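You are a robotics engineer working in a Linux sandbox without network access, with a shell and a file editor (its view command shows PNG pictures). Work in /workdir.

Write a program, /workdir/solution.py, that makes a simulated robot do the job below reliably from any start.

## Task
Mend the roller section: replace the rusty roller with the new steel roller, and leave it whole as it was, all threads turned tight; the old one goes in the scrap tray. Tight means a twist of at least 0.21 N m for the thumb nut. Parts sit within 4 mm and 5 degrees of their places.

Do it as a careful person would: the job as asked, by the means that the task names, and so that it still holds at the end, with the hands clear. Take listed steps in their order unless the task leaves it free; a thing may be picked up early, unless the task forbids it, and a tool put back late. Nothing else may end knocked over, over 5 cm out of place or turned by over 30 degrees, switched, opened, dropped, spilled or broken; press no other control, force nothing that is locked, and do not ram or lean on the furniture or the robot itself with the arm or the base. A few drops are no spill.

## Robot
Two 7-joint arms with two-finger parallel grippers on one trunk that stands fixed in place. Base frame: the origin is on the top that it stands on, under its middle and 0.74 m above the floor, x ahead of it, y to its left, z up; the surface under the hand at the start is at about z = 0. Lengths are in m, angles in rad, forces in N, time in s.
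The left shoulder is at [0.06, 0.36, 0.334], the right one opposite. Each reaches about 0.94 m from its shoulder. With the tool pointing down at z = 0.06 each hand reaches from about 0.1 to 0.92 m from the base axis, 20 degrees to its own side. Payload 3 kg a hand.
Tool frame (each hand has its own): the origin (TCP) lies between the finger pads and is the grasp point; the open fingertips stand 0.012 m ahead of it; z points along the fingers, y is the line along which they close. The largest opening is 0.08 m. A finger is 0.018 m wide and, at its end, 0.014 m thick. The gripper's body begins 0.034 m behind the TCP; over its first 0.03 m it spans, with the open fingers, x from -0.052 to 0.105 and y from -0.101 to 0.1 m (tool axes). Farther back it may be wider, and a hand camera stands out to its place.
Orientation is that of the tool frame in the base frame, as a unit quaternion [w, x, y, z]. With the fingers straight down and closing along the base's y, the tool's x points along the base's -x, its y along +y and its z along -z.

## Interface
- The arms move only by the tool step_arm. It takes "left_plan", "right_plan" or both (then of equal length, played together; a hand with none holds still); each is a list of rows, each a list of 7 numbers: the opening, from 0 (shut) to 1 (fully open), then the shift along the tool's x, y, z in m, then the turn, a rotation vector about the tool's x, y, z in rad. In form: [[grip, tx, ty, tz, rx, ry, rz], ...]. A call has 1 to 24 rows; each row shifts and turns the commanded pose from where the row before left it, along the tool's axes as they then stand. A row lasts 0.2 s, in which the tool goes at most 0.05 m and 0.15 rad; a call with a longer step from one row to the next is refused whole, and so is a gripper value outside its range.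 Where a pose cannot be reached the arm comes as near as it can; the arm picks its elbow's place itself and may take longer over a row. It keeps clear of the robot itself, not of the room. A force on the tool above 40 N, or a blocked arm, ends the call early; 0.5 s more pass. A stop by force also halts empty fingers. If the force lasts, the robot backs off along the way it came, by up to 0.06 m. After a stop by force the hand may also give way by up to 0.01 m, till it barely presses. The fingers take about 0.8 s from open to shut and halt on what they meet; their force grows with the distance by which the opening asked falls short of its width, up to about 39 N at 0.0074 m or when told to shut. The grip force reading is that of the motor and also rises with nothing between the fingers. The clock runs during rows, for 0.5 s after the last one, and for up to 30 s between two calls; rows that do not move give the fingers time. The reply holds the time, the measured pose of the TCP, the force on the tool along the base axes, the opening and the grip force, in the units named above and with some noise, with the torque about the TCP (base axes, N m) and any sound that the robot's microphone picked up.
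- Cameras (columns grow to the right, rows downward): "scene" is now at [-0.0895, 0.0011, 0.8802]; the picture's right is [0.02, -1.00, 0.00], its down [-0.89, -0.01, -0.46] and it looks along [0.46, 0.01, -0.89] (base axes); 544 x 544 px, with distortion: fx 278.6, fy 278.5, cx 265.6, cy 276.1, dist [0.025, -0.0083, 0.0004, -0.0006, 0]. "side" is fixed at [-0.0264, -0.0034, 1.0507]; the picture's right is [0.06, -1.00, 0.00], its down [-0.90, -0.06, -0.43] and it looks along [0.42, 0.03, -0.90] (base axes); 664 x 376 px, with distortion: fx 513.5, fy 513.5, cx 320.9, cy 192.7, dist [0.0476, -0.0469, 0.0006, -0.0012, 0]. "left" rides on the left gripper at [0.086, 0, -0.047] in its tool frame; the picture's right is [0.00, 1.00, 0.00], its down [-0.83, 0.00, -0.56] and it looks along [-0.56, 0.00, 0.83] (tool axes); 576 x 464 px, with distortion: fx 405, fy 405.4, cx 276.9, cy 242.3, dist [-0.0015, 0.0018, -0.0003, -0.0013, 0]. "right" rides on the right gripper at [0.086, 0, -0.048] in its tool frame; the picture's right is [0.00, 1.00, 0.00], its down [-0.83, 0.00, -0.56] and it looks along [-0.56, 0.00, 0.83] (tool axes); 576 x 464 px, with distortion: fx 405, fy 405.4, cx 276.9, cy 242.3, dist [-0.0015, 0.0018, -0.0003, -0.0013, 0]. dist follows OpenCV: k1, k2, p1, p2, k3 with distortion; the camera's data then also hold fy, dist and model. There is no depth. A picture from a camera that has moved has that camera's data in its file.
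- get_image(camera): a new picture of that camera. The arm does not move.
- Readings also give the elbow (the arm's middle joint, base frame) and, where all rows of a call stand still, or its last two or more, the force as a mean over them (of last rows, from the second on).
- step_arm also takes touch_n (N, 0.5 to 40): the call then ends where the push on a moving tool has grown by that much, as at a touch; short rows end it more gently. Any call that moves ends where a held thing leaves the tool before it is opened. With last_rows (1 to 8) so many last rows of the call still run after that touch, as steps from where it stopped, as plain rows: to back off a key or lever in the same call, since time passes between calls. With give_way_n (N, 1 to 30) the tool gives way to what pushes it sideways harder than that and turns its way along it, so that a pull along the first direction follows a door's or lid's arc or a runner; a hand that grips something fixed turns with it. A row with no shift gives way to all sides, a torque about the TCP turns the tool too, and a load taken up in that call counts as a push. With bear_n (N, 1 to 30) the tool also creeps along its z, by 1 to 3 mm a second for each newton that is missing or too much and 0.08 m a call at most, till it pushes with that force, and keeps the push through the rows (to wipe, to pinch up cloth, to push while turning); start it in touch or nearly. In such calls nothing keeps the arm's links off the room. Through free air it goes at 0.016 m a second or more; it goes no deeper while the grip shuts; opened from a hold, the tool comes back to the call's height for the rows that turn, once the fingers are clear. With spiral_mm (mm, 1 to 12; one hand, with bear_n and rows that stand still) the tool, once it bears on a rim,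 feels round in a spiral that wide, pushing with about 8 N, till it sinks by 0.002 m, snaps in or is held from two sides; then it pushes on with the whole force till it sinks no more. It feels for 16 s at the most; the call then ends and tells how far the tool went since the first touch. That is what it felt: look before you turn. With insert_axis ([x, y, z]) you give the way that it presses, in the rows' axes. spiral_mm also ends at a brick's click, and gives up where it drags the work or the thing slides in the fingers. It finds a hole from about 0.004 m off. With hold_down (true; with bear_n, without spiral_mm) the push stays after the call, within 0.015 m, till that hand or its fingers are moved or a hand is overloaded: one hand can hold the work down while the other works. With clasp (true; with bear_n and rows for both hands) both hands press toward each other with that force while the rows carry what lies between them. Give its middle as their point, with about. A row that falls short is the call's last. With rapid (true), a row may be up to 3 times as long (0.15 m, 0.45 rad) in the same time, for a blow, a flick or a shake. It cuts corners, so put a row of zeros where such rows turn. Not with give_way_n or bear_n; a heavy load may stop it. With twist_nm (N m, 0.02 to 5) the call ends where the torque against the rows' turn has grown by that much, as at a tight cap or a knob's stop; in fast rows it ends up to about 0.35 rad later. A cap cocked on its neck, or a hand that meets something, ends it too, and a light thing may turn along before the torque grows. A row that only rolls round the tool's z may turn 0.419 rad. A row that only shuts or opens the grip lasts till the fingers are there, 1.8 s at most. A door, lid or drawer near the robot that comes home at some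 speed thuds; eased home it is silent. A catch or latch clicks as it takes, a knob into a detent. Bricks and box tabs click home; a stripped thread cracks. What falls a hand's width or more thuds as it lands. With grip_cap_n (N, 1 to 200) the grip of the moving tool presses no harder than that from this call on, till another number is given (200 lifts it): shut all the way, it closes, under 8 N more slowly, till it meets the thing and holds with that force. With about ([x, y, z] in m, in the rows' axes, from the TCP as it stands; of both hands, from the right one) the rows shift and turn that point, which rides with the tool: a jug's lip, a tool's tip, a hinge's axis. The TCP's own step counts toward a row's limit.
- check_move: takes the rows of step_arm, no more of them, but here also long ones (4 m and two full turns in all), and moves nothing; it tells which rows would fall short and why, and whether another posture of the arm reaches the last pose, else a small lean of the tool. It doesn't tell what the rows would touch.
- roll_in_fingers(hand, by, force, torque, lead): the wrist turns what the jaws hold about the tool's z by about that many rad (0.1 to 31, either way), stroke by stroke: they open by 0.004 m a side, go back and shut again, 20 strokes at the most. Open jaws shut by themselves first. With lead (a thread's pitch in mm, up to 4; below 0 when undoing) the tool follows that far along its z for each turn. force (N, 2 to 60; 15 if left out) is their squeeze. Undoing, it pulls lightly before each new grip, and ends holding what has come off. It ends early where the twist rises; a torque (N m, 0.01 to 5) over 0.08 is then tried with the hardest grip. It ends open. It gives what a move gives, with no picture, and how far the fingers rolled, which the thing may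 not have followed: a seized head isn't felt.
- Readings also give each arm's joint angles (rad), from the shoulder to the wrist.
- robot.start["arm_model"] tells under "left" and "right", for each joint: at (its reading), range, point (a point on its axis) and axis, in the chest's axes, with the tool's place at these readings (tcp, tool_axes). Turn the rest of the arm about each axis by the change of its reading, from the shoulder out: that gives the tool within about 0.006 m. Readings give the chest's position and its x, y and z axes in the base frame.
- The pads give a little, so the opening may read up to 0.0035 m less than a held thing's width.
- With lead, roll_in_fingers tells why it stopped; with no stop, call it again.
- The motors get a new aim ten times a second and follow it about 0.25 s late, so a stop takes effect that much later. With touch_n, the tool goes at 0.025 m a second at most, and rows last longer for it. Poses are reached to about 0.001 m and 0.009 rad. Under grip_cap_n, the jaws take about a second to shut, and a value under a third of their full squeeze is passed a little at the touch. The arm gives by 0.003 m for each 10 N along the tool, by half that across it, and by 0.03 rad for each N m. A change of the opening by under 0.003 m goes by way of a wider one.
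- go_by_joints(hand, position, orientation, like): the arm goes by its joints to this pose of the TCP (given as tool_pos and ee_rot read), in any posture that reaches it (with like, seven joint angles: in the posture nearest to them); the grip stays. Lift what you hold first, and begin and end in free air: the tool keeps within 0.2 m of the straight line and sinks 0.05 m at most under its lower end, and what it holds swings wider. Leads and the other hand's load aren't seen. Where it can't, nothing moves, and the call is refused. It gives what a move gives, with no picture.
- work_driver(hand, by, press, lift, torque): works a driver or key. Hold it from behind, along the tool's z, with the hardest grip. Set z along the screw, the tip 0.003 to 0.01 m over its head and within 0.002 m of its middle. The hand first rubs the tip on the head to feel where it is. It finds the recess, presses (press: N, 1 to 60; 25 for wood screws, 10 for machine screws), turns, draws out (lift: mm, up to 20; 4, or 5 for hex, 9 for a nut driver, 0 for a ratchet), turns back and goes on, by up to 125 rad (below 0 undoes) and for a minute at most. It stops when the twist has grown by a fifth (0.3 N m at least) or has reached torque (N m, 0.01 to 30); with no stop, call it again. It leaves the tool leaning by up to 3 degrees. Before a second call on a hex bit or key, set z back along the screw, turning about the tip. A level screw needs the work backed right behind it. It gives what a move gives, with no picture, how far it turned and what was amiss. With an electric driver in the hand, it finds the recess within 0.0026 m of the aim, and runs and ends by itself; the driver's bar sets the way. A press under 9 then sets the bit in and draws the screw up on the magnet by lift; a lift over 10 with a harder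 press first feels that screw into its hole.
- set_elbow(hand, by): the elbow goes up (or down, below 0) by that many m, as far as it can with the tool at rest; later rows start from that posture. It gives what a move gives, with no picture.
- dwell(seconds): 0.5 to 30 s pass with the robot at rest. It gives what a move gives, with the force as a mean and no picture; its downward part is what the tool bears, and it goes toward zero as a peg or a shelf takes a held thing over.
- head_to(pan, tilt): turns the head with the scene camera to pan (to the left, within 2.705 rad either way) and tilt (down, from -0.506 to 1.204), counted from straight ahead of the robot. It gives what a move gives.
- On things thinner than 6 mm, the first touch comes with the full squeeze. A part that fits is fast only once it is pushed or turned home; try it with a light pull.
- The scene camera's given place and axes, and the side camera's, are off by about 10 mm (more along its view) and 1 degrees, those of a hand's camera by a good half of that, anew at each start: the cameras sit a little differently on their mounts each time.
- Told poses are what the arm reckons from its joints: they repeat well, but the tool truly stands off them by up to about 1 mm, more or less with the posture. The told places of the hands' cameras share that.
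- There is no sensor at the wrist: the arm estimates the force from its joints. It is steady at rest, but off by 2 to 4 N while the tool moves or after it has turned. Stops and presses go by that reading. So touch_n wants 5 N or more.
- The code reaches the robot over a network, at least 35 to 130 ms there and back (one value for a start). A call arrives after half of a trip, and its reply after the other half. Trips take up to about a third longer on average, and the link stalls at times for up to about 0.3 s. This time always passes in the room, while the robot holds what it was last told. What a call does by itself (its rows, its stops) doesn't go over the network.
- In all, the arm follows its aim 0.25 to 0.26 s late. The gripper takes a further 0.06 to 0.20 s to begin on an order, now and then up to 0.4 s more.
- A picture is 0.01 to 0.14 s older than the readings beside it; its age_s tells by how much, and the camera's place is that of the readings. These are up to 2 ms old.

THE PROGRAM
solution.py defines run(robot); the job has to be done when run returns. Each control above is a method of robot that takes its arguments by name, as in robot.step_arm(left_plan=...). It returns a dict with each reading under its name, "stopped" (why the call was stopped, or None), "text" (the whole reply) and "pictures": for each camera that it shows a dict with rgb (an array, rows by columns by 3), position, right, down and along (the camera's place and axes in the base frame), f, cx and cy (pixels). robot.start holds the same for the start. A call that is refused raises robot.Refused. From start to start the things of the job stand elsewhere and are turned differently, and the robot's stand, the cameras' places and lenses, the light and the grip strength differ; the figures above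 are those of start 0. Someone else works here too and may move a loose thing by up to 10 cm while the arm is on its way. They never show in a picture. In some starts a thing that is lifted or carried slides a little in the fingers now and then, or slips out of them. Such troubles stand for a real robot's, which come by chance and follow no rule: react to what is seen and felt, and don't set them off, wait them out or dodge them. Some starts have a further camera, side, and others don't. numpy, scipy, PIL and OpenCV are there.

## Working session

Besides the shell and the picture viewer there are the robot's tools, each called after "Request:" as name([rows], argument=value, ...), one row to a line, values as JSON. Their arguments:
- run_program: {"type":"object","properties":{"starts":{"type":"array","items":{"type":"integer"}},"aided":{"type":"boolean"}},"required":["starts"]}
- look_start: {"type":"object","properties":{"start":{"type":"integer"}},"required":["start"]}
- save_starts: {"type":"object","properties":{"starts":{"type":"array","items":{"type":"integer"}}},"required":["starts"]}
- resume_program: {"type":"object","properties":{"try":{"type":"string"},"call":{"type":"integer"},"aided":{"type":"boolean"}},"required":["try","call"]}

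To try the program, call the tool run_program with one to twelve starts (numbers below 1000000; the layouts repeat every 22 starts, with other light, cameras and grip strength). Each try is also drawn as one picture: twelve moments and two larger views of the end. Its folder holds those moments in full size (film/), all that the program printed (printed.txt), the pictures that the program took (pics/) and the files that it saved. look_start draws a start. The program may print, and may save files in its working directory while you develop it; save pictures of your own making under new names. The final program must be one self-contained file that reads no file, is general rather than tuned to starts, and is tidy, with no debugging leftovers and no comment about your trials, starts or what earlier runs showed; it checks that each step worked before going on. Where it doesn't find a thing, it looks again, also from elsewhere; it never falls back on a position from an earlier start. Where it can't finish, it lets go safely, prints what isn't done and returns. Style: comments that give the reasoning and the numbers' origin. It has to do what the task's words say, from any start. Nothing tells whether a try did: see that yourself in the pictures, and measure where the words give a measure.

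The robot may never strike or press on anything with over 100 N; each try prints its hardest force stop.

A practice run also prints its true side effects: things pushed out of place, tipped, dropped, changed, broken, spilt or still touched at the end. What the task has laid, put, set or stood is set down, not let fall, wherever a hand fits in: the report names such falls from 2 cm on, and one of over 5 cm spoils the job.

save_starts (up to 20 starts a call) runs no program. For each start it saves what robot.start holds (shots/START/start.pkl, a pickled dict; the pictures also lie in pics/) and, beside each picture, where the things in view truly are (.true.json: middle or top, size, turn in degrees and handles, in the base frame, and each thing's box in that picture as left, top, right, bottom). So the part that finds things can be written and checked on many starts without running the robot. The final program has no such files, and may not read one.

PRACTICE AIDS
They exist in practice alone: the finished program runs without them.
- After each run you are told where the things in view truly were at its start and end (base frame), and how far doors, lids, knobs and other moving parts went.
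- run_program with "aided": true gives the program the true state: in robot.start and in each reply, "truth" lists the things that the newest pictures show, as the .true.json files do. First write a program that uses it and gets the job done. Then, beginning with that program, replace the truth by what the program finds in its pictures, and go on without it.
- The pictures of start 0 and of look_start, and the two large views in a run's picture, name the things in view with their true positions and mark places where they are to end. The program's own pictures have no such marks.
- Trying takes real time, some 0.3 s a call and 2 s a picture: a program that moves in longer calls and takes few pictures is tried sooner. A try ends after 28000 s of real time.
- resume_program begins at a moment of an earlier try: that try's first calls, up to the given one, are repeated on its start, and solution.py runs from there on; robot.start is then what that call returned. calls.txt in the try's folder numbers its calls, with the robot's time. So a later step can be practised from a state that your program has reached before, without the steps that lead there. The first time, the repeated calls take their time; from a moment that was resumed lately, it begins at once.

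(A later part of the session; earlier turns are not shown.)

```bash
cd /workdir; cat src/c_vision.py
```

```text
class View:
    """One picture and the camera that took it."""

    def __init__(self, picture, mount, hidden_by=()):
        u, _, v = np.linalg.svd(np.array([picture['right'], picture['down'], picture['along']]).T)
        self.told_axes, self.told_eye = u @ v, np.array(picture['position'], float)
        self.told = pose_of(self.told_eye, self.told_axes)
        self.focal = np.array([picture['f'], picture.get('fy', picture['f'])])
        self.centre = np.array([picture['cx'], picture['cy']])
        self.dist = picture.get('dist', np.zeros(5))
        self.size = np.array(picture['rgb'].shape[1::-1])
        self.hidden_by = list(hidden_by)
        self.set_mount(mount)
        rgb = self.rgb = picture['rgb'].astype(np.float32)
        red, green, blue = cv2.split(cv2.GaussianBlur(rgb, (0, 0), 0.8))
        self.channels = {'light': (red + green + blue) / 3,
                         'yellow': (red + green) / 2 - blue,
                         'red': red - green}

    def set_mount(self, mount):
        """mount: the camera's true shift and turn from its told place, in its own axes."""
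        self.eye = self.told_eye + self.told_axes @ mount[:3]
        self.axes = self.told_axes @ turn(mount[3:])

    def project(self, points):
        """Pixels of the points, and which of them lie in front of the lens."""
        local = (points - self.eye) @ self.axes
        x, y = (local[:, :2] / np.maximum(local[:, 2:], 1e-4)).T
        r2 = np.minimum(x * x + y * y, 3.0)
        k1, k2, p1, p2, k3 = self.dist
        radial = 1 + r2 * (k1 + r2 * (k2 + r2 * k3))
        bent = np.c_[x * radial + 2 * p1 * x * y + p2 * (r2 + 2 * x * x),
                     y * radial + 2 * p2 * x * y + p1 * (r2 + 2 * y * y)]
        return bent * self.focal + self.centre, (x * x + y * y < 25) & (local[:, 2] > 0.005)

    def inside(self, pixels, border=3):
        return ((pixels > border) & (pixels < self.size - 1 - border)).all(axis=1)

    def sample(self, image, pixels):
        pixels = pixels.astype(np.float32)
        return cv2.remap(image, pixels[..., 0], pixels[..., 1], cv2.INTER_LINEAR, borderMode=cv2.BORDER_REPLICATE)

    def from_above(self, middle, half, cell):
        """The level square about middle as a camera at the same place, looking straight down, would see it."""
        count = int(round(half / cell))
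        steps = np.arange(-count, count + 1) * cell
        x, y = np.meshgrid(steps, -steps)
        places = np.c_[x.ravel(), y.ravel(), 0 * x.ravel()] + middle
        pixels, ahead = self.project(places)
        shown = ahead & self.inside(pixels)
        for parts, pose in self.hidden_by:
            shown[shown] = ~hidden(self.eye, places[shown], parts, pose)
        blur = 0.3 * cell * self.focal[0] / np.linalg.norm(middle - self.eye)
        picture = dict(rgb=self.sample(cv2.GaussianBlur(self.rgb, (0, 0), blur), pixels.reshape(*x.shape, 2)),
                       position=self.eye, right=[1, 0, 0], down=[0, -1, 0], along=[0, 0, -1],
                       f=(self.eye[2] - middle[2]) / cell,
                       cx=count + (self.eye[0] - middle[0]) / cell, cy=count - (self.eye[1] - middle[1]) / cell)
        above = View(picture, np.zeros(6))
        above.places, above.shown = places.reshape(*x.shape, 3), shown.reshape(x.shape)
        return above


def hidden(eye, points, parts, pose):
    """Which points have a solid part between them and the eye."""
    axes = rotation(pose)
    eye, rays = (eye - pose[:3]) @ axes, (points - eye) @ axes
    found = np.zeros(len(points), bool)
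    for part in parts:
        if part.planes is not None:
            # Shrunk by 0.4 mm, so that a part does not hide its own outline.
            gap = part.planes[:, :3] @ eye + part.planes[:, 3] + 0.0004
            slope = rays @ part.planes[:, :3].T
            cut = -gap / np.where(slope == 0, 1e-12, slope)
            enter = np.where(slope < 0, cut, 0).max(axis=1)
            found |= enter < np.minimum(np.where(slope >= 0, cut, 1).min(axis=1), 1)
    return found


def outline(view, parts, pose, spacing=5.0, whole=False):
    """Points on the parts' visible outlines: place, pixel, outward normal in the picture, part."""
    axes, rows = rotation(pose), []
    for index, part in enumerate(parts):
        if part.channel is None:
            continue
        corners = part.corners @ axes.T + pose[:3]
        pixels, ahead = view.project(corners)
        if ahead.sum() < 3:
            continue
        corners, pixels = corners[ahead], pixels[ahead]
        hull = cv2.convexHull(pixels.astype(np.float32), clockwise=False, returnPoints=False)[:, 0]
        after = np.roll(hull, -1)
        side = pixels[after] - pixels[hull]
        length = np.hypot(*side.T) + 1e-9
        ends = np.cumsum(length)
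        count = max(int(ends[-1] / spacing), 8)
        at = (np.arange(count) + 0.5) * ends[-1] / count
        k = np.searchsorted(ends, at)
        share = ((at - ends[k]) / length[k] + 1)[:, None]
        # Evenly spaced in the picture means evenly spaced in inverse depth.
        near, far = (1 / ((corners[i[k]] - view.eye) @ view.axes[:, 2:]) for i in (hull, after))
        share = share * far / (share * far + (1 - share) * near)
        places = corners[hull[k]] + share * (corners[after[k]] - corners[hull[k]])
        rows.append(np.c_[places, side[k, 1] / length[k], -side[k, 0] / length[k], np.full(count, index)])
    rows = np.vstack(rows) if rows else np.zeros((0, 6))
    pixels = view.project(rows[:, :3])[0]
    if not whole:
        keep = view.inside(pixels)
        rows, pixels = rows[keep], pixels[keep]
    keep = ~hidden(view.eye, rows[:, :3], parts, pose)
    for others, their_pose in () if whole else view.hidden_by:
        keep &= ~hidden(view.eye, rows[:, :3], others, their_pose)
    return rows[keep, :3], pixels[keep], rows[keep, 3:5], rows[keep, 5].astype(int)


def edge_offsets(view, parts, pixels, normals, which, reach):
    """How far out along each normal the nearest sharp step lies, in pixels (nan: none)."""
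    steps = np.arange(-reach - 4, reach + 4.01, 0.5)
    offsets = np.full(len(pixels), np.nan)
    tangents = normals[:, ::-1] * [1, -1]
    for index in np.unique(which):
        part, rows = parts[index], which == index
        line = pixels[rows, None] + steps[:, None] * normals[rows, None]
        profile = sum(view.sample(view.channels[part.channel], line + k * tangents[rows, None]) for k in (-1.5, 0, 1.5)) / 3
        fall = (profile[:, :-4] - profile[:, 4:]) / 2
        # Shading and highlights on steel change smoothly: take off the slope 2.5 px to either side.
        sharp = fall[:, 5:-5] - (fall[:, :-10] + fall[:, 10:]) / 2
        fall, at = fall[:, 5:-5], steps[7:-7]
        sign = part.sign or np.sign(fall)
        strength = np.minimum(sign * fall, 2 * sign * sharp)
        score = np.sqrt(np.maximum(strength, 0)) * np.exp(-0.5 * (at / reach) ** 2)
        peak = (strength[:, 1:-1] >= strength[:, :-2]) & (strength[:, 1:-1] > strength[:, 2:])
        best = np.argmax(score[:, 1:-1] * peak, axis=1) + 1
        n = np.arange(len(best))
        a, b, c = (strength[n, best + k] for k in (-1, 0, 1))
        fine = 0.25 * (a - c) / np.minimum(a - 2 * b + c, -1e-6)
        offsets[rows] = np.where(peak[n, best - 1] & (b > 1.5), at[best] + fine, np.nan)
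    return offsets


def fit(views, parts, pose, slack, mount=None, mount_slack=None, reaches=(12, 8, 5, 3, 2, 2), trace=None):
    """Move the pose (and the camera's mount, if given) till the outlines lie on the pictures' edges.

    slack: how far each number may be expected to stray from its first value.
    Returns the pose, the mount and the share of outline points that lie within 1.5 px of an edge.
    """
    first = np.r_[pose, np.zeros(6) if mount is None else mount]
    stiffness = 1 / np.r_[slack, np.zeros(6) if mount is None else mount_slack].clip(1e-7) ** 2
    state, share = first.copy(), 0.0
    for reach in reaches:
        pose, slopes, misses = state[:6], [], []
        hinges = np.c_[rotation(pose)[:, 0], heading(pose[5] + np.pi / 2), UP]
        for view in views:
            if mount is not None:
                view.set_mount(state[6:])
            places, pixels, normals, which = outline(view, parts, pose)
            misses.append(edge_offsets(view, parts, pixels, normals, which, reach))
            local = (places - view.eye) @ view.axes
            pull = normals * view.focal / local[:, 2:]
            pull = np.c_[pull, -(pull * local[:, :2]).sum(axis=1) / local[:, 2]]
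            world = pull @ view.axes.T
            slopes.append(np.c_[world, np.cross(places - pose[:3], world) @ hinges, -pull, -np.cross(local, pull)])
            if trace is not None and reach == reaches[-1]:
                trace.append((view, places, pixels, normals, which, misses[-1]))
        slope, miss = np.vstack(slopes), np.concatenate(misses)
        total, found = len(miss), np.isfinite(miss)
        if found.sum() < 8:
            return first[:6], first[6:], 0.0
        slope, miss, step = slope[found], miss[found], np.zeros(12)
        for width in reach * np.array([1, 0.6, 0.4, 0.3, 0.3]):
            # Neighbouring points err together, so each counts as if good to 2 px only.
            weight = 0.25 / (1 + ((miss - slope @ step) / width) ** 2) ** 2
            step = np.linalg.solve((slope.T * weight) @ slope + np.diag(stiffness),
                                   slope.T @ (weight * miss) + stiffness * (first - state))
        state += step
        share = (abs(miss - slope @ step) < 1.5).sum() / total
    return state[:6], state[6:], share


def search(view, parts, middle, half, yaws, cell, count=12):
    """The level poses about middle at which the outline best matches the picture's edges: (score, pose)."""
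    reach = int(max(np.hypot(*part.corners[:, :2].T).max() for part in parts) * 1.3 / cell) + 4
    above = view.from_above(middle, half + reach * cell, cell)
    shown = cv2.erode(above.shown.astype(np.uint8), np.ones((5, 5)))
    edges = {}
    for name, image in above.channels.items():
        slope = (cv2.Sobel(image, cv2.CV_32F, 1, 0) + 1j * cv2.Sobel(image, cv2.CV_32F, 0, 1)) / 8
        # Steps of over some 4 grey levels a cell count alike; the bench's streaks are weaker.
        edges[name] = -slope / (abs(slope) + 4) * shown
    centre = above.project(middle[None])[0][0]
    best, best_yaw = np.full(shown.shape, -1.0), np.zeros(shown.shape)
    for yaw in yaws:
        _, pixels, normals, which = outline(above, parts, np.r_[middle, 0, 0, yaw], 1.0, whole=True)
        columns, rows = np.clip(np.round(pixels - centre).astype(int) + reach, 0, 2 * reach).T
        kernels = {}
        for index in np.unique(which):
            part, chosen = parts[index], which == index
            normal = normals[chosen] @ [1, 1j]
            kernel = kernels.setdefault((part.channel, part.sign == 0), np.zeros((2 * reach + 1,) * 2, complex))
            # Doubling the angles makes a step count alike in either sense.
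            np.add.at(kernel, (rows[chosen], columns[chosen]), part.sign * normal if part.sign else normal ** 2)
        score = 0
        for (channel, either), kernel in kernels.items():
            edge = edges[channel] ** 2 / (abs(edges[channel]) + 1e-6) if either else edges[channel]
            for half_of in (np.real, np.imag):
                score += cv2.filter2D(half_of(edge).astype(np.float32), -1, half_of(kernel).astype(np.float32) / len(which))
        best_yaw[score > best] = yaw
        best = np.maximum(best, score)
    best, best_yaw, places = (a[reach:-reach, reach:-reach] for a in (best.astype(np.float32), best_yaw, above.places))
    peaks = np.argwhere(best == cv2.dilate(best, np.ones((7, 7))))
    peaks = peaks[np.argsort(-best[tuple(peaks.T)])[:count]]
    return [(best[r, c], np.r_[places[r, c], 0, 0, best_yaw[r, c]]) for r, c in peaks]


def colour(view, places):
    """Median hue (degrees), saturation and brightness of the picture at these places."""
    pixels, ahead = view.project(places)
    pixels = pixels[ahead & view.inside(pixels)]
    if not len(pixels):
        return np.full(3, np.nan)
    rgb = np.median(view.sample(view.rgb, pixels[None]), axis=1, keepdims=True)
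    hue, saturation, brightness = cv2.cvtColor(rgb.astype(np.float32), cv2.COLOR_RGB2HSV)[0, 0]
    return np.array([wrap(hue, 360), saturation, brightness])
```

```bash
cd /workdir; cat src/d_arm.py; cat dbg.py; cat ex11.py; cat vt.py; cat lay.py; cat show.py
```

```text
class Trouble(Exception):
    """A step did not work. Looking again and repeating it may cure that."""


# A hand's pose has its z up and its x the way the camera looks: the tool frame turned over.
OVER = np.diag([-1.0, 1.0, -1.0])
FULL_OPENING = 0.08
# Joint readings, alike for both arms. Folded, the hand swings round high over the bench.
# Stowed, the arm leans away backwards, out of the head camera's view and the other arm's way.
FOLDED = np.array([-1.2, -0.35, 0.0, 2.15, 0.0, 1.34, -0.785])
STOWED = np.array([-2.75, 0.35, 0.0, 1.55, 0.0, 1.24, -0.785])
HIGH = 0.40  # clears the leaflet, the tallest thing on the bench at 0.27 m


class Arm:
    def __init__(self, robot, side):
        self.robot, self.side = robot, side
        self.sign = 1 if side == 'left' else -1
        self.model = robot.start['arm_model'][side]
        self.chest = np.array(robot.start['chest position'])
        self.shoulder = self.chest + self.model['point'][1]
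        self.read(robot.start)
        self.opening = min(self.gap, FULL_OPENING)
        self.mount = np.zeros(6)
        self.in_camera = compose(inverse(View(robot.start['pictures'][side], self.mount).told), self.pose)
        self.frame = None  # the frame's pose as this arm reckons: the arms differ by a millimetre

    def read(self, reply):
        w, x, y, z = reply[self.side + '_ee_rot']
        self.pose = pose_of(reply[self.side + '_tool_pos'], Rotation.from_quat([x, y, z, w]).as_matrix() @ OVER)
        self.gap = reply[self.side + '_finger_gap']
        self.joints = np.array(reply[self.side + '_joint angles'])
        # The last joint tells which whole turn the yaw is in.
        rough = self.bearing(self.pose) + self.sign * self.joints[6]
        self.pose[5] = rough + wrap(self.pose[5] - rough)

    def bearing(self, place):
        return np.arctan2(place[1] - self.shoulder[1], place[0] - self.shoulder[0])

    def easy_yaw(self, place):
        """The yaw at which the wrist is in the middle of its range of 2.86 rad either way."""
        return self.bearing(place) + self.sign * np.mean(self.model['range'][6])

    def wound(self, pose):
        easy = self.easy_yaw(pose)
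        return np.r_[pose[:5], easy + wrap(pose[5] - easy)]

    def facing(self, pose):
        """Of a long thing's two yaws, the one that has the camera on the shoulder's side."""
        bearing = self.bearing(pose)
        return bearing + wrap(pose[5] - bearing, np.pi)

    def rows(self, way, step, rate):
        rows, last = [], self.pose
        for start, goal in zip([self.pose] + way, way):
            change = goal - start
            count = int(max(np.linalg.norm(change[:3]) / step, np.linalg.norm(change[3:]) / rate)) + 1
            for k in range(1, count + 1):
                pose = start + change * k / count
                tool = rotation(last) @ OVER
                twist = Rotation.from_matrix(tool.T @ rotation(pose) @ OVER).as_rotvec()
                rows.append([self.opening / FULL_OPENING, *((pose[:3] - last[:3]) @ tool), *twist])
                last = pose
        return rows

    def play(self, rows, **stops):
        """Returns why the arm stopped early, or None."""
        for k in range(0, len(rows), 24):
            reply = self.robot.step_arm(**{self.side + '_plan': np.array(rows[k:k + 24], float).tolist()}, **stops)
            self.read(reply)
            if reply['stopped']:
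                return reply['stopped']

    def reaches(self, way):
        rows = self.rows([self.wound(pose) for pose in way], 1.0, 2.0)
        try:
            reply = self.robot.check_move(**{self.side + '_plan': np.array(rows, float).tolist()})
        except self.robot.Refused:
            return False
        return 'fall short' not in reply['text']

    def go(self, *way, step=0.04, rate=0.14):
        way = [self.wound(pose) for pose in way]
        stopped = self.play(self.rows(way, step, rate))
        if stopped:
            raise Trouble(f'the {self.side} arm {stopped}')
        if np.linalg.norm(self.pose[:3] - way[-1][:3]) > 0.01:
            raise Trouble(f'the {self.side} arm fell short')

    def settle(self, pose):
        """Friction in the joints leaves the hand up to 1 mm and 0.009 rad off: take that out."""
        self.go(pose, step=0.02)
        for _ in range(5):
            miss = self.wound(pose) - self.pose
            if abs(miss[:3]).max() < 0.0003 and abs(miss[5]) < 0.0025:
                break
            self.go(pose)

    def feel(self, pose, force, step=0.004):
        """Moves slowly toward the pose. True if the hand met something on the way."""
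        stopped = self.play(self.rows([self.wound(pose)], step, 0.1), touch_n=force)
        if stopped and 'left the tool' in stopped:
            raise Trouble('the part slipped out of the fingers')
        return bool(stopped)

    def jaws(self, opening):
        self.opening = opening
        self.play([[opening / FULL_OPENING, 0, 0, 0, 0, 0, 0]] * 2)

    def swing(self, joints):
        """Goes to these joint readings, in steps short enough for go_by_joints to accept."""
        start = self.joints
        count = int(abs(joints[0] - start[0]) / 1.6) + 1
        for k in range(1, count + 1):
            posture = start + (joints - start) * k / count
            axes, shift = np.eye(3), np.zeros(3)
            for pivot, axis, angle in zip(self.model['point'], self.model['axis'], posture - self.model['at']):
                joint = turn(np.array(axis) / np.linalg.norm(axis) * angle)
                shift, axes = shift + axes @ (pivot - joint @ pivot), axes @ joint
            x, y, z, w = Rotation.from_matrix(axes @ np.transpose(self.model['tool_axes'])).as_quat()
            place = axes @ self.model['tcp'] + shift + self.chest
            self.read(self.robot.go_by_joints(hand=self.side, position=place.tolist(),
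                                              orientation=[w, x, y, z], like=posture.tolist()))

    def stow(self):
        if self.joints[0] > STOWED[0] + 0.3 or self.pose[0] > 0:
            self.swing(FOLDED)
            self.swing(STOWED)

    def unstow(self, toward):
        self.swing(FOLDED)
        self.swing(np.r_[-self.sign * self.bearing(toward), FOLDED[1:]])

    def look(self):
        """A picture from this hand. Its camera's axes also tell the hand's pose, to one more digit."""
        view = View(self.robot.get_image(camera=self.side)['pictures'][self.side], self.mount)
        view.hand = compose(view.told, self.in_camera)
        fingers = [Part(box([0, side * (self.gap / 2 + 0.015), 0.011], [0.026, 0.032, 0.05])) for side in (-1, 1)]
        view.hidden_by.append((fingers, view.hand))
        return view

import builtins
_LOG=open('log.txt','w',buffering=1)
def print(*a,**k): builtins.print(*a,file=_LOG,**k)
np.set_printoptions(precision=4,suppress=True,linewidth=200)
def run(robot):
    A={s:Arm(robot,s) for s in ('left','right')}
    for a in A.values():
        a.go(at_height(a.pose,HIGH)); a.stow(); print(a.side,a.pose,a.joints,robot.dwell(seconds=0.5)['t'])
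    robot.head_to(pan=0,tilt=1.1); T=robot.get_image(camera='scene')['truth']
    a=A['right']; a.unstow([0.3,0.1]); print(a.pose,a.joints,robot.dwell(seconds=0.5)['t'])
    def new(T): return [t for t in T if t['name']=='steel roller' and t['centre'][1]>0.22][0]
    a.go(level([0.33,0.15,0.15],1.0))
    t=new(T)
    for off in (0.05,0.065,0.08):
        p=level(t['centre'],np.radians(t['yaw']))
        ok=False
        for flip in (0,np.pi):
            y=a.facing(p)+flip; g=level(p[:3]-off*heading(y)+0.005*UP,y)
            away=(g[:3]-A['left'].shoulder)*FLAT; away/=np.linalg.norm(away)
            way=[moved(g,0.09*away+0.09*UP),moved(g,0.05*UP),g]
            ok=a.reaches(way); print(off,flip,ok)
            if ok: break
        if not ok: continue
        a.jaws(0.054); a.go(*way[:2]); a.settle(way[1]); print('touch',a.feel(g,8)); a.jaws(0); 
        r=robot.dwell(seconds=0.5); print('gap',a.gap,r['right_finger_force'])
        a.go(moved(g,0.03*UP),step=0.008)
        for k in range(3):
            robot.dwell(seconds=3); r=robot.get_image(camera='right'); print(a.pose,a.gap,new(r['truth']))
            a.go(moved(g,(0.05 if k%2==0 else 0.03)*UP+0.01*away))
        a.go(moved(g,0.02*UP)); a.feel(moved(g,-0.003*UP),6); print(a.pose); a.jaws(0.054); a.go(way[1]); t=new(robot.get_image(camera='right')['truth']); print(t); a.go(way[0])
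import pickle,numpy as np,cv2,time
from mont import mont
for f in ('a_geom','b_model','c_vision'): exec(open(f'/workdir/src/{f}.py').read())
np.set_printoptions(precision=4,suppress=True,linewidth=200)
def draw(tr,sc=1):
    view,places,pixels,normals,which,miss=tr
    im=cv2.resize(view.rgb.astype(np.uint8),None,fx=sc,fy=sc,interpolation=cv2.INTER_CUBIC)
    for p,m in zip(pixels,miss):
        c=(0,255,0) if abs(m)<0.7 else (0,120,255) if abs(m)<1.5 else (255,0,0) if np.isfinite(m) else (255,0,255)
        cv2.circle(im,tuple(np.round(((p+0.5)*sc-0.5)*16).astype(int)),16,c,-1,cv2.LINE_AA,4)
    return im
def fingers(d):
    g=d['gap']/2
    return ([Part(box([0,s*(g+0.015),-0.011],[0.026,0.032,0.05])) for s in (-1,1)],pose_of(d['pos'],d['R']))
def tpose(t,dyaw=0,z=None):
    p=np.r_[t['centre'],0,0,np.radians(t['yaw']+dyaw)]
    if z is not None:p[2]=z
    return p
def calib(D):
    fr=[t for t in D[0]['truth'] if t['name']=='roller section frame'][0]
    V=[View(d['pic'],np.zeros(6),[fingers(d)]) for d in D if d['tag']=='cal']
    return fit(V,frame_parts(),tpose(fr,90,0),[.01,.01,.001,.002,.002,.03],np.zeros(6),[.006]*3+[.012]*3,reaches=(30,20,12,8,5,3,2.5,2))
def sdist(view,part,pose,pts):
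    px,ah=view.project(point(pose,part.corners)); px=px[ah]
    H=px[cv2.convexHull(px.astype(np.float32),returnPoints=False)[:,0]]
    e=np.roll(H,-1,0)-H; n=np.c_[e[:,1],-e[:,0]]/(np.hypot(*e.T)[:,None]+1e-12)
    return (pts@n.T-(H*n).sum(1)).max(1)
def dims(P,keys,mk,VS,slack,its=6,reaches=(8,5,4)):
    slack=np.array(slack)
    for it in range(its):
        parts=mk(P); pert=[mk({**P,k:P[k]+0.05}) for k in keys]
        A=np.eye(len(keys))*3.0; B=np.zeros(len(keys)); shs=[]; TR=[]
        for e in VS:
            v=e[0]; pp=parts
            tr=[]; e[1],_,sh=fit([v],parts,e[1],slack,reaches=reaches,trace=tr); shs.append(sh); TR.append(tr[0])
            _,places,pix,nor,which,miss=tr[0]; ok=np.isfinite(miss); pts=(pix+nor*miss[:,None])[ok]; which=which[ok]
            def res(pp,pose):
                r=np.zeros(len(pts))
                for j in np.unique(which): r[which==j]=sdist(v,pp[j],pose,pts[which==j])
                return r
            r0=res(parts,e[1]); Jd=np.array([(res(q,e[1])-r0)/0.05 for q in pert]).T
            Jp=np.array([(res(parts,e[1]+np.eye(6)[k]*1e-4)-r0)/1e-4 for k in range(6)]).T
            w=1/(1+(r0/(3.0 if it<its/2 else 1.2))**2)**2
            N=(Jp.T*w)@Jp+np.diag(1/slack.clip(1e-6)**2); C=(Jd.T*w)@Jp
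            A+=(Jd.T*w)@Jd-C@np.linalg.solve(N,C.T); B+=-(Jd.T*w)@r0+C@np.linalg.solve(N,(Jp.T*w)@r0)
        for k,x in zip(keys,np.linalg.solve(A,B)): P[k]+=x
        print('%.3f'%np.mean(shs),{k:round(float(v),2) for k,v in P.items()})
    return TR
import json,glob,pickle,numpy as np
def things(s):
    th={}
    for f in glob.glob(f'shots/{s}/pics/*.true.json'):
        for t in json.load(open(f))['things']:
            if 'centre' in t: th[(t['name'],tuple(t['centre']))]=t
    return list(th.values())
def layout(s):
    T=things(s)+ (things(s+22) if s+22<40 else [])
    g=lambda n:[t for t in T if t['name']==n]
    fr=g('roller section frame'); tr=[t for t in T if 'tray' in t['name']]
    nw=[t for t in g('steel roller') if t['centre'][2]<0.04]
    return fr[0] if fr else None,tr[0] if tr else None,nw[0] if nw else None,T
if __name__=='__main__':
    for s in range(22):
        fr,tr,nw,T=layout(s)
        st=pickle.load(open(f'shots/{s}/start.pkl','rb'))
        f=lambda t: None if t is None else (t['centre'],t['yaw'])
        print(s,'F',f(fr),'T',f(tr),'N',f(nw),st['chest position'],np.round(st['arm_model']['left']['point'][1],3))
    print(sorted({t['name'] for s in range(40) for t in things(s)}))
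import sys,glob,cv2,os
from mont import mont
# show.py rundir out cols scale names...
d,out,cols,sc=sys.argv[1:5]
names=sys.argv[5:]
fs=[f for f in sorted(glob.glob(d+'/pics/*.png')) if (not names and not os.path.basename(f).startswith('000')) or any(os.path.basename(f).startswith(n) for n in names)]
ims=[]
for f in fs:
    i=cv2.imread(f)[...,::-1].copy(); cv2.putText(i,os.path.basename(f)[:-4],(3,14),0,0.5,(0,255,255),1); ims.append(i)
mont(ims,int(cols),out,float(sc))
```

```bash
cd /workdir; python3 lay.py; cat mont.py; cat t3.py; cat t4.py; cat t5.py; ls runs/006_start0/pics; ls runs/011_start1 runs/011_start1/pics
```

```text
0 F ([0.354, 0.014, 0.039], -80.0) T ([0.265, -0.315, 0.02], -90.0) N ([0.273, 0.345, 0.028], -71.0) [-0.0002, 0.0, 0.3339] [0.06 0.36 0.  ]
1 F ([0.283, -0.036, 0.039], -94.0) T ([0.265, -0.365, 0.02], -90.0) N ([0.202, 0.291, 0.028], -104.0) [-0.0, -0.0, 0.334] [0.06 0.36 0.  ]
2 F ([0.224, -0.025, 0.039], -84.0) T ([0.265, -0.365, 0.02], -90.0) N ([0.343, 0.295, 0.028], -64.0) [0.0, -0.0, 0.3341] [0.06 0.36 0.  ]
3 F ([0.285, 0.085, 0.039], -84.0) T ([0.313, -0.144, 0.02], 0.0) N ([0.357, 0.388, 0.028], -74.0) [-0.0001, -0.0, 0.334] [0.06 0.36 0.  ]
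4 F ([0.276, 0.13, 0.039], -81.0) T None N ([0.256, 0.428, 0.028], -56.0) [-0.0, -0.0001, 0.3341] [0.06 0.36 0.  ]
5 F ([0.385, 0.057, 0.039], -102.0) T ([0.265, -0.265, 0.02], -90.0) N ([0.32, 0.354, 0.028], -66.0) [0.0001, -0.0001, 0.334] [0.06 0.36 0.  ]
6 F ([0.341, -0.013, 0.039], -89.0) T ([0.265, -0.365, 0.02], -90.0) N ([0.245, 0.268, 0.028], -69.0) [-0.0001, -0.0002, 0.3339] [0.06 0.36 0.  ]
7 F ([0.266, -0.049, 0.039], -78.0) T ([0.265, -0.365, 0.02], -90.0) N ([0.331, 0.275, 0.028], -77.0) [0.0001, -0.0, 0.334] [0.06 0.36 0.  ]
8 F ([0.298, 0.003, 0.039], -77.0) T ([0.265, -0.365, 0.02], -90.0) N ([0.402, 0.345, 0.02], 93.0) [0.0001, -0.0001, 0.3341] [0.06 0.36 0.  ]
9 F ([0.279, 0.081, 0.039], -86.0) T ([0.265, -0.265, 0.02], -90.0) N ([0.346, 0.383, 0.028], -76.0) [-0.0, 0.0, 0.334] [0.06 0.36 0.  ]
10 F ([0.282, 0.038, 0.039], -90.0) T ([0.265, -0.265, 0.02], -90.0) N ([0.386, 0.326, 0.02], 97.0) [-0.0, -0.0002, 0.334] [0.06 0.36 0.  ]
11 F ([0.309, -0.143, 0.039], -97.0) T ([0.265, -0.465, 0.02], -90.0) N ([0.176, 0.14, 0.028], -95.0) [-0.0, 0.0001, 0.334] [0.06 0.36 0.  ]
12 F ([0.311, 0.15, 0.039], -80.0) T ([0.265, -0.165, 0.02], -90.0) N ([0.422, 0.457, 0.02], 115.0) [-0.0001, 0.0, 0.3339] [0.06 0.36 0.  ]
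13 F ([0.362, 0.07, 0.039], -88.0) T None N ([0.22, 0.329, 0.028], -125.0) [0.0001, -0.0, 0.334] [0.06 0.36 0.  ]
14 F ([0.376, -0.003, 0.039], -90.0) T ([0.265, -0.365, 0.02], -90.0) N ([0.205, 0.283, 0.028], -102.0) [0.0, -0.0001, 0.3343] [0.06 0.36 0.  ]
15 F ([0.336, -0.126, 0.039], -89.0) T ([0.265, -0.465, 0.02], -90.0) N ([0.174, 0.175, 0.02], 87.0) [0.0001, 0.0001, 0.3341] [0.06 0.36 0.  ]
16 F ([0.251, 0.037, 0.039], -89.0) T ([0.265, -0.265, 0.02], -90.0) N ([0.417, 0.256, 0.02], -12.0) [-0.0002, 0.0002, 0.3339] [0.06 0.36 0.  ]
17 F ([0.282, -0.134, 0.039], -88.0) T ([0.265, -0.465, 0.02], -90.0) N ([0.158, 0.145, 0.028], -120.0) [-0.0, -0.0, 0.3341] [0.06 0.36 0.  ]
18 F ([0.317, -0.029, 0.039], -95.0) T ([0.265, -0.365, 0.02], -90.0) N ([0.265, 0.29, 0.028], -74.0) [0.0001, -0.0001, 0.3341] [0.06 0.36 0.  ]
19 F ([0.23, 0.064, 0.039], -85.0) T None N ([0.455, 0.361, 0.02], 43.0) [0.0, 0.0001, 0.3342] [0.06 0.36 0.  ]
20 F ([0.344, 0.066, 0.039], -94.0) T None N ([0.398, 0.338, 0.02], -116.0) [0.0001, 0.0001, 0.334] [0.06 0.36 0.  ]
21 F ([0.394, -0.027, 0.039], -91.0) T ([0.265, -0.365, 0.02], -90.0) N ([0.136, 0.16, 0.02], -90.0) [-0.0, -0.0001, 0.334] [0.06 0.36 0.  ]
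['leaflet', 'roller cradle', 'roller section frame', 'rusty roller', 'safety goggles', 'scrap tray', 'steel roller', 'thumb nut', 'tool box', 'tool box lid', 'yellow keeper bar']
import sys,pickle,numpy as np,cv2
def mont(ims,cols,path,sc=1.0):
    ims=[cv2.resize(i,None,fx=sc,fy=sc,interpolation=cv2.INTER_CUBIC if sc>1 else cv2.INTER_AREA) if sc!=1 else i for i in ims]
    h=max(i.shape[0] for i in ims);w=max(i.shape[1] for i in ims)
    rows=(len(ims)+cols-1)//cols
    M=np.zeros((rows*h,cols*w,3),np.uint8)
    for k,i in enumerate(ims):
        M[k//cols*h:k//cols*h+i.shape[0],k%cols*w:k%cols*w+i.shape[1]]=i
    cv2.imwrite(path,M[...,::-1])
from vt import *
P=dict(body=98.5,cap=100.5,capr=19,sr=4.8,se=118,sc=0.8,bc=1.0)
def mk(P):
    d={k:v/1000 for k,v in P.items()}; o=np.zeros(3)
    body=[(s,0.02) for s in np.linspace(-d['body'],d['body'],9)]+[(e*d['cap'],d['capr']) for e in (-1,1)]
    parts=[Part(rings(o,0,body),'light',0)]
    stub=np.array([(d['cap'],d['sr']),(d['se']-d['sc'],d['sr']),(d['se'],d['sr']-d['sc'])])
    for e in (-1,1):
        parts+=[Part(rings(o,0,[(e*d['cap'],d['capr']),(e*(d['cap']-d['bc']),d['capr'])]),'light',-1,False),Part(rings(o,0,stub*[e,1]),'light')]
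    return parts
VS=[]
for s,m in ((5,None),(21,[0,0,0,0,0,0]),(19,[0,0,0,0,0,0])):
    D=pickle.load(open(f'runs/010_start{s}/data.pkl','rb'))
    m=calib(D)[1] if m is None else np.array(m,float)
    for d in D:
        if d['tag'] in('roller far','roller near','held','held over') and d['cam']!='scene':
            T=[t for t in d['truth'] if t['name']=='steel roller' and abs(t['centre'][2]-0.045)>0.004][0]
            v=View(d['pic'],m,[fingers(d)]); p0=tpose(T)
            best=(-1,)
            for off in ([(0,0,0)] if s==5 else itertools.product((-.006,0,.006),repeat=3)):
                pp,_,ss=fit([v],mk(P),p0+np.r_[off,0,0,0],[.01,.01,.01,0,.03,.03],reaches=(30,20,12,8,5,3,2.5,2))
                if ss>best[0]: best=(ss,pp)
            print(s,d['tag'],(best[1]-p0)*1000,best[0])
            if best[0]>0.45: VS.append([v,best[1]])
TR=dims(P,list(P),mk,VS,[.01,.01,.01,0,.03,.03],8)
mont([draw(t) for t in TR],4,'v/a.png',0.85)
from vt import *
import glob
from lay import layout
def err(p,t,dy=0): return np.r_[(p[:2]-t['centre'][:2])*1000,np.degrees(wrap(p[5]-np.radians(t['yaw']+dy),np.pi))].round(0)
fp=frame_parts(); rp=roller_parts(); tp=tray_parts()
for f in sorted(glob.glob('runs/01[01]_*/data.pkl')):
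    s=int(f.split('start')[1].split('/')[0]); D=pickle.load(open(f,'rb')); fr,tr,nw,T=layout(s)
    v=View(D[0]['pic'],np.zeros(6)); t0=time.time()
    F=search(v,fp,np.array([0.35,0,0.057]),0.45,np.radians(np.arange(0,180,3)),0.004); t1=time.time()
    print(f,'frame',[('%.2f'%a,err(p,fr,90)) for a,p in F[:3]],'%.1fs'%(t1-t0))
    F=search(v,tp,np.array([0.3,0,0.02]),0.65,np.radians(np.arange(0,180,4)),0.005)
    print('   tray',[('%.2f'%a,p[[0,1,5]].round(3),colour(v,p[None,:3]).round(2)) for a,p in F[:1]],'%.2f'%F[1][0])
    t0=time.time();F=search(v,rp,np.array([0.3,0,0.024]),0.65,np.radians(np.arange(0,180,3)),0.003,60)
    c=np.array(fr['centre']); ph=np.radians(fr['yaw']+90); out=[]
    for a,p in F:
        l=(p[:3]-c)@about_z(ph)
        if abs(l[0])<0.16 and abs(l[1])<0.14: continue
        col=colour(v,point(p,np.linspace(-.08,.08,9)[:,None]*[1,0,0]))
        if col[1]<0.25: out.append(('%.2f'%a,err(p,nw),p[:2].round(2),col[1:].round(2)))
    print('   roller %.1fs'%(time.time()-t0),*out[:3],sep='\n      ')
from vt import *
import glob
ims=[]
for f in ['runs/011_start1','runs/011_start13','runs/011_start11','runs/010_start19','runs/010_start5','runs/010_start21']:
    D=pickle.load(open(f+'/data.pkl','rb'))
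    v=View(D[0]['pic'],np.zeros(6)); a=v.from_above(np.array([0.3,0,0.0]),0.75,0.005)
    L=np.log(cv2.GaussianBlur(a.channels['light'],(0,0),0.7)+10)
    g=np.hypot(cv2.Sobel(L,cv2.CV_32F,1,0),cv2.Sobel(L,cv2.CV_32F,0,1))/8
    ch=np.dstack([a.channels[k]/(a.channels['light']+10) for k in ('yellow','red')])
    near=(np.hypot(a.places[...,0]-0.3,a.places[...,1])<0.45)
    med=np.median(ch[near],axis=0); off=np.linalg.norm(ch-med,axis=2); ml=np.median(L[near])
    print(np.percentile(g[near],[25,50,60,70]),np.percentile(off[near],[25,50,60,70]),med)
    im=a.rgb.astype(np.uint8).copy()
    m=np.dstack([g>0.035,off>0.1,abs(L-ml)>0.35]).astype(np.uint8)*255
    ims+=[np.rot90(im)[60:240].copy(),np.rot90(m)[60:240].copy()]
mont(ims,4,'v/a.png',1.6)
063_right.json
063_right.png
071_right.json
071_right.png
073_right.json
073_right.png
075_right.json
075_right.png
082_right.json
082_right.png
086_right.json
086_right.png
088_right.json
088_right.png
093_right.json
093_right.png
095_right.json
095_right.png
097_right.json
097_right.png
100_right.json
100_right.png
102_right.json
102_right.png
104_right.json
104_right.png
106_right.json
106_right.png
109_right.json
109_right.png
runs/011_start1:
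calls.txt
data.pkl
film
film.png
pics
printed.txt
solution.py

runs/011_start1/pics:
000_left.json
000_left.png
000_right.json
000_right.png
000_scene.json
000_scene.png
000_side.json
000_side.png
011_scene.json
011_scene.png
013_scene.json
013_scene.png
015_scene.json
015_scene.png
046_left.json
046_left.png
048_left.json
048_left.png
049_scene.json
049_scene.png
```

View /workdir/start0/pics/000_scene.png

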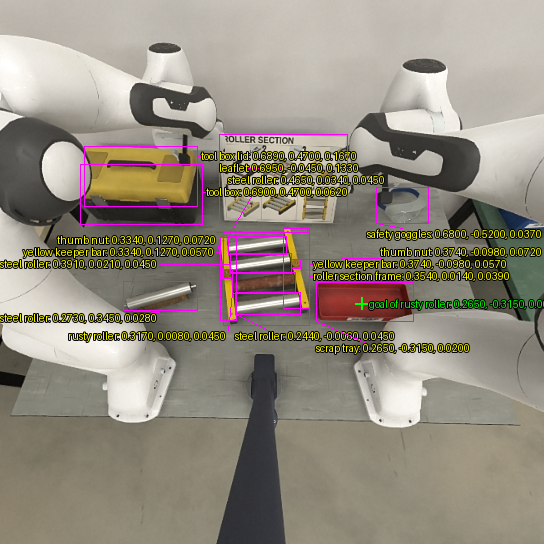

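```bash
cd /workdir; python3 show.py runs/006_start0 v/a.png 4 0.8; cat runs/006_start0/solution.py | tail -80
```

```text
    """tool down; yaw 0: x along -base x."""
    R0=np.diag([-1.0,1,-1])
    return Rot.from_rotvec([0,0,yaw]).as_matrix()@R0@Rot.from_rotvec([0,pitch,0]).as_matrix()@Rot.from_rotvec([roll,0,0]).as_matrix()

class Arm:
    def __init__(s,robot,side):
        s.r=robot; s.side=side
        s.take(robot.start)
        s.p=s.mp.copy(); s.R=s.mR.copy(); s.grip=min(1,s.gap/0.08)
    def take(s,rep):
        s.rep=rep
        s.mp=np.array(rep[s.side+'_tool_pos']); s.mR=quat_R(rep[s.side+'_ee_rot'])
        s.gap=rep[s.side+'_finger_gap']; s.force=np.array(rep[s.side+'_wrist_force'])
    def sync(s):
        s.p=s.mp.copy(); s.R=s.mR.copy()
    def rows(s,p,R,grip,step=0.04,turn=0.13,p0=None,R0=None):
        p0=s.p if p0 is None else p0; R0=s.R if R0 is None else R0
        w=Rot.from_matrix(R0.T@R).as_rotvec()
        n=int(max(1,np.ceil(np.linalg.norm(p-p0)/step),np.ceil(np.linalg.norm(w)/turn)))
        out=[];Rk=R0
        for k in range(n):
            out.append([grip]+list(Rk.T@(p-p0)/n)+list(w/n))
            Rk=Rk@Rot.from_rotvec(w/n).as_matrix()
        return out
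    def go(s,p=None,R=None,grip=None,step=0.04,hold=0,**kw):
        p=s.p if p is None else np.array(p,float); R=s.R if R is None else R
        if grip is not None: s.grip=grip
        rows=s.rows(p,R,s.grip,step)+[[s.grip,0,0,0,0,0,0]]*hold
        for i in range(0,len(rows),24):
            rep=s.r.step_arm(**{s.side+'_plan':[[float(x) for x in r] for r in rows[i:i+24]]},**kw)
            s.take(rep)
            if rep['stopped']: 
                print('STOPPED',rep['stopped']); s.sync(); return rep
        s.p=p;s.R=R
        return rep
    def log(s,tag):
        e=Rot.from_matrix(s.R.T@s.mR).as_rotvec()
        print(tag,'t',s.rep['t'],'pos',s.mp,'err',np.round((s.mp-s.p)*1000,1),np.round(e,3),'F',s.force,'T',s.rep[s.side+'_torque'],'gap',s.gap,s.rep[s.side+'_finger_force'],'q',s.rep[s.side+'_joint angles'])
def shot(A,tag,names=('thumb nut','roller section frame','yellow keeper bar')):
    A.log(tag)
    r=A.r.get_image(camera=A.side)
    if 'truth' in r: print('   ',[(t['name'][:8],t['centre'],t['yaw'],t['tilt']) for t in r['truth'] if t['name'] in names])
    return r
def txt(rep):
    print('\n'.join(l for l in rep['text'].split('\n') if not l.startswith(('left_','right_','chest','head'))))
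def spin(A,by,dz,grip,pre=0,post=0,rate=0.4,**kw):
    k=int(np.ceil(abs(by)/rate))
    rows=[[grip,0,0,0,0,0,0]]*pre+[[grip,0,0,-dz/k,0,0,by/k]]*k+[[grip,0,0,0,0,0,0]]*post
    rep=A.r.step_arm(**{A.side+'_plan':rows},**kw); A.take(rep); A.grip=grip
    A.p=A.p+[0,0,dz]; A.R=A.R@Rot.from_rotvec([0,0,by]).as_matrix()
    if rep['stopped']: print(rep['stopped']); A.sync()
    return rep
def settle(A,p,R,n=2):
    for k in range(n):
        A.sync(); A.go(p,R,hold=1); A.log('  settle')
def run(robot):
    A=Arm(robot,'right'); A.grip=0.3
    yaw=np.radians(10); n=np.array([0.374,-0.098,0])
    spin(A,3.6,0,0.3)
    A.go([0.50,-0.30,0.13],down(0))
    A.go([0.50,-0.30,0.022]); A.log('low')
    rep=A.go([0.50,-0.30,0.008],step=0.002,touch_n=6); A.log('touch'); txt(rep)
    A.go(grip=0.6); shot(A,'released')
    A.go([0.50,-0.30,0.12]); shot(A,'above')
    A.go(n+[0,0,0.12],down(yaw),grip=0.5); shot(A,'stud')
    A.go(n+[0,0,0.064]); settle(A,n+[0,0,0.064],down(yaw),3)
    A.go(grip=0,hold=1); shot(A,'gripped')
    A.go(A.p+[0,0,0.01],step=0.004,hold=3); A.log('up')
    A.go(A.p+[0,0,0.03],step=0.01,hold=3); shot(A,'up')
    A.go([0.42,-0.42,0.104],down(np.pi/2),hold=3); shot(A,'there')
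    A.go([0.42,-0.42,0.022])
    rep=A.go([0.42,-0.42,0.008],step=0.002,touch_n=6); A.log('touch'); txt(rep)
    A.go(grip=0.6); shot(A,'released')
    A.go([0.42,-0.42,0.14],grip=1); shot(A,'above')
    A.go(n+[0.0,0,0.16],down(yaw)); shot(A,'rail')
    A.go(n+[-0.05,-0.01,0.10],down(yaw)); shot(A,'rail')
    A.go(n+[0.10,0.02,0.10],down(yaw)); shot(A,'rail')
    A.go(n+[0,0,0.11],down(yaw+np.pi/2)); shot(A,'rail')
    A.go(n+[-0.04,0.03,0.11],down(yaw+np.pi/2)); shot(A,'rail')
    A.go(n+[0.10,0.03,0.11],down(yaw+np.pi/2)); shot(A,'rail')
```

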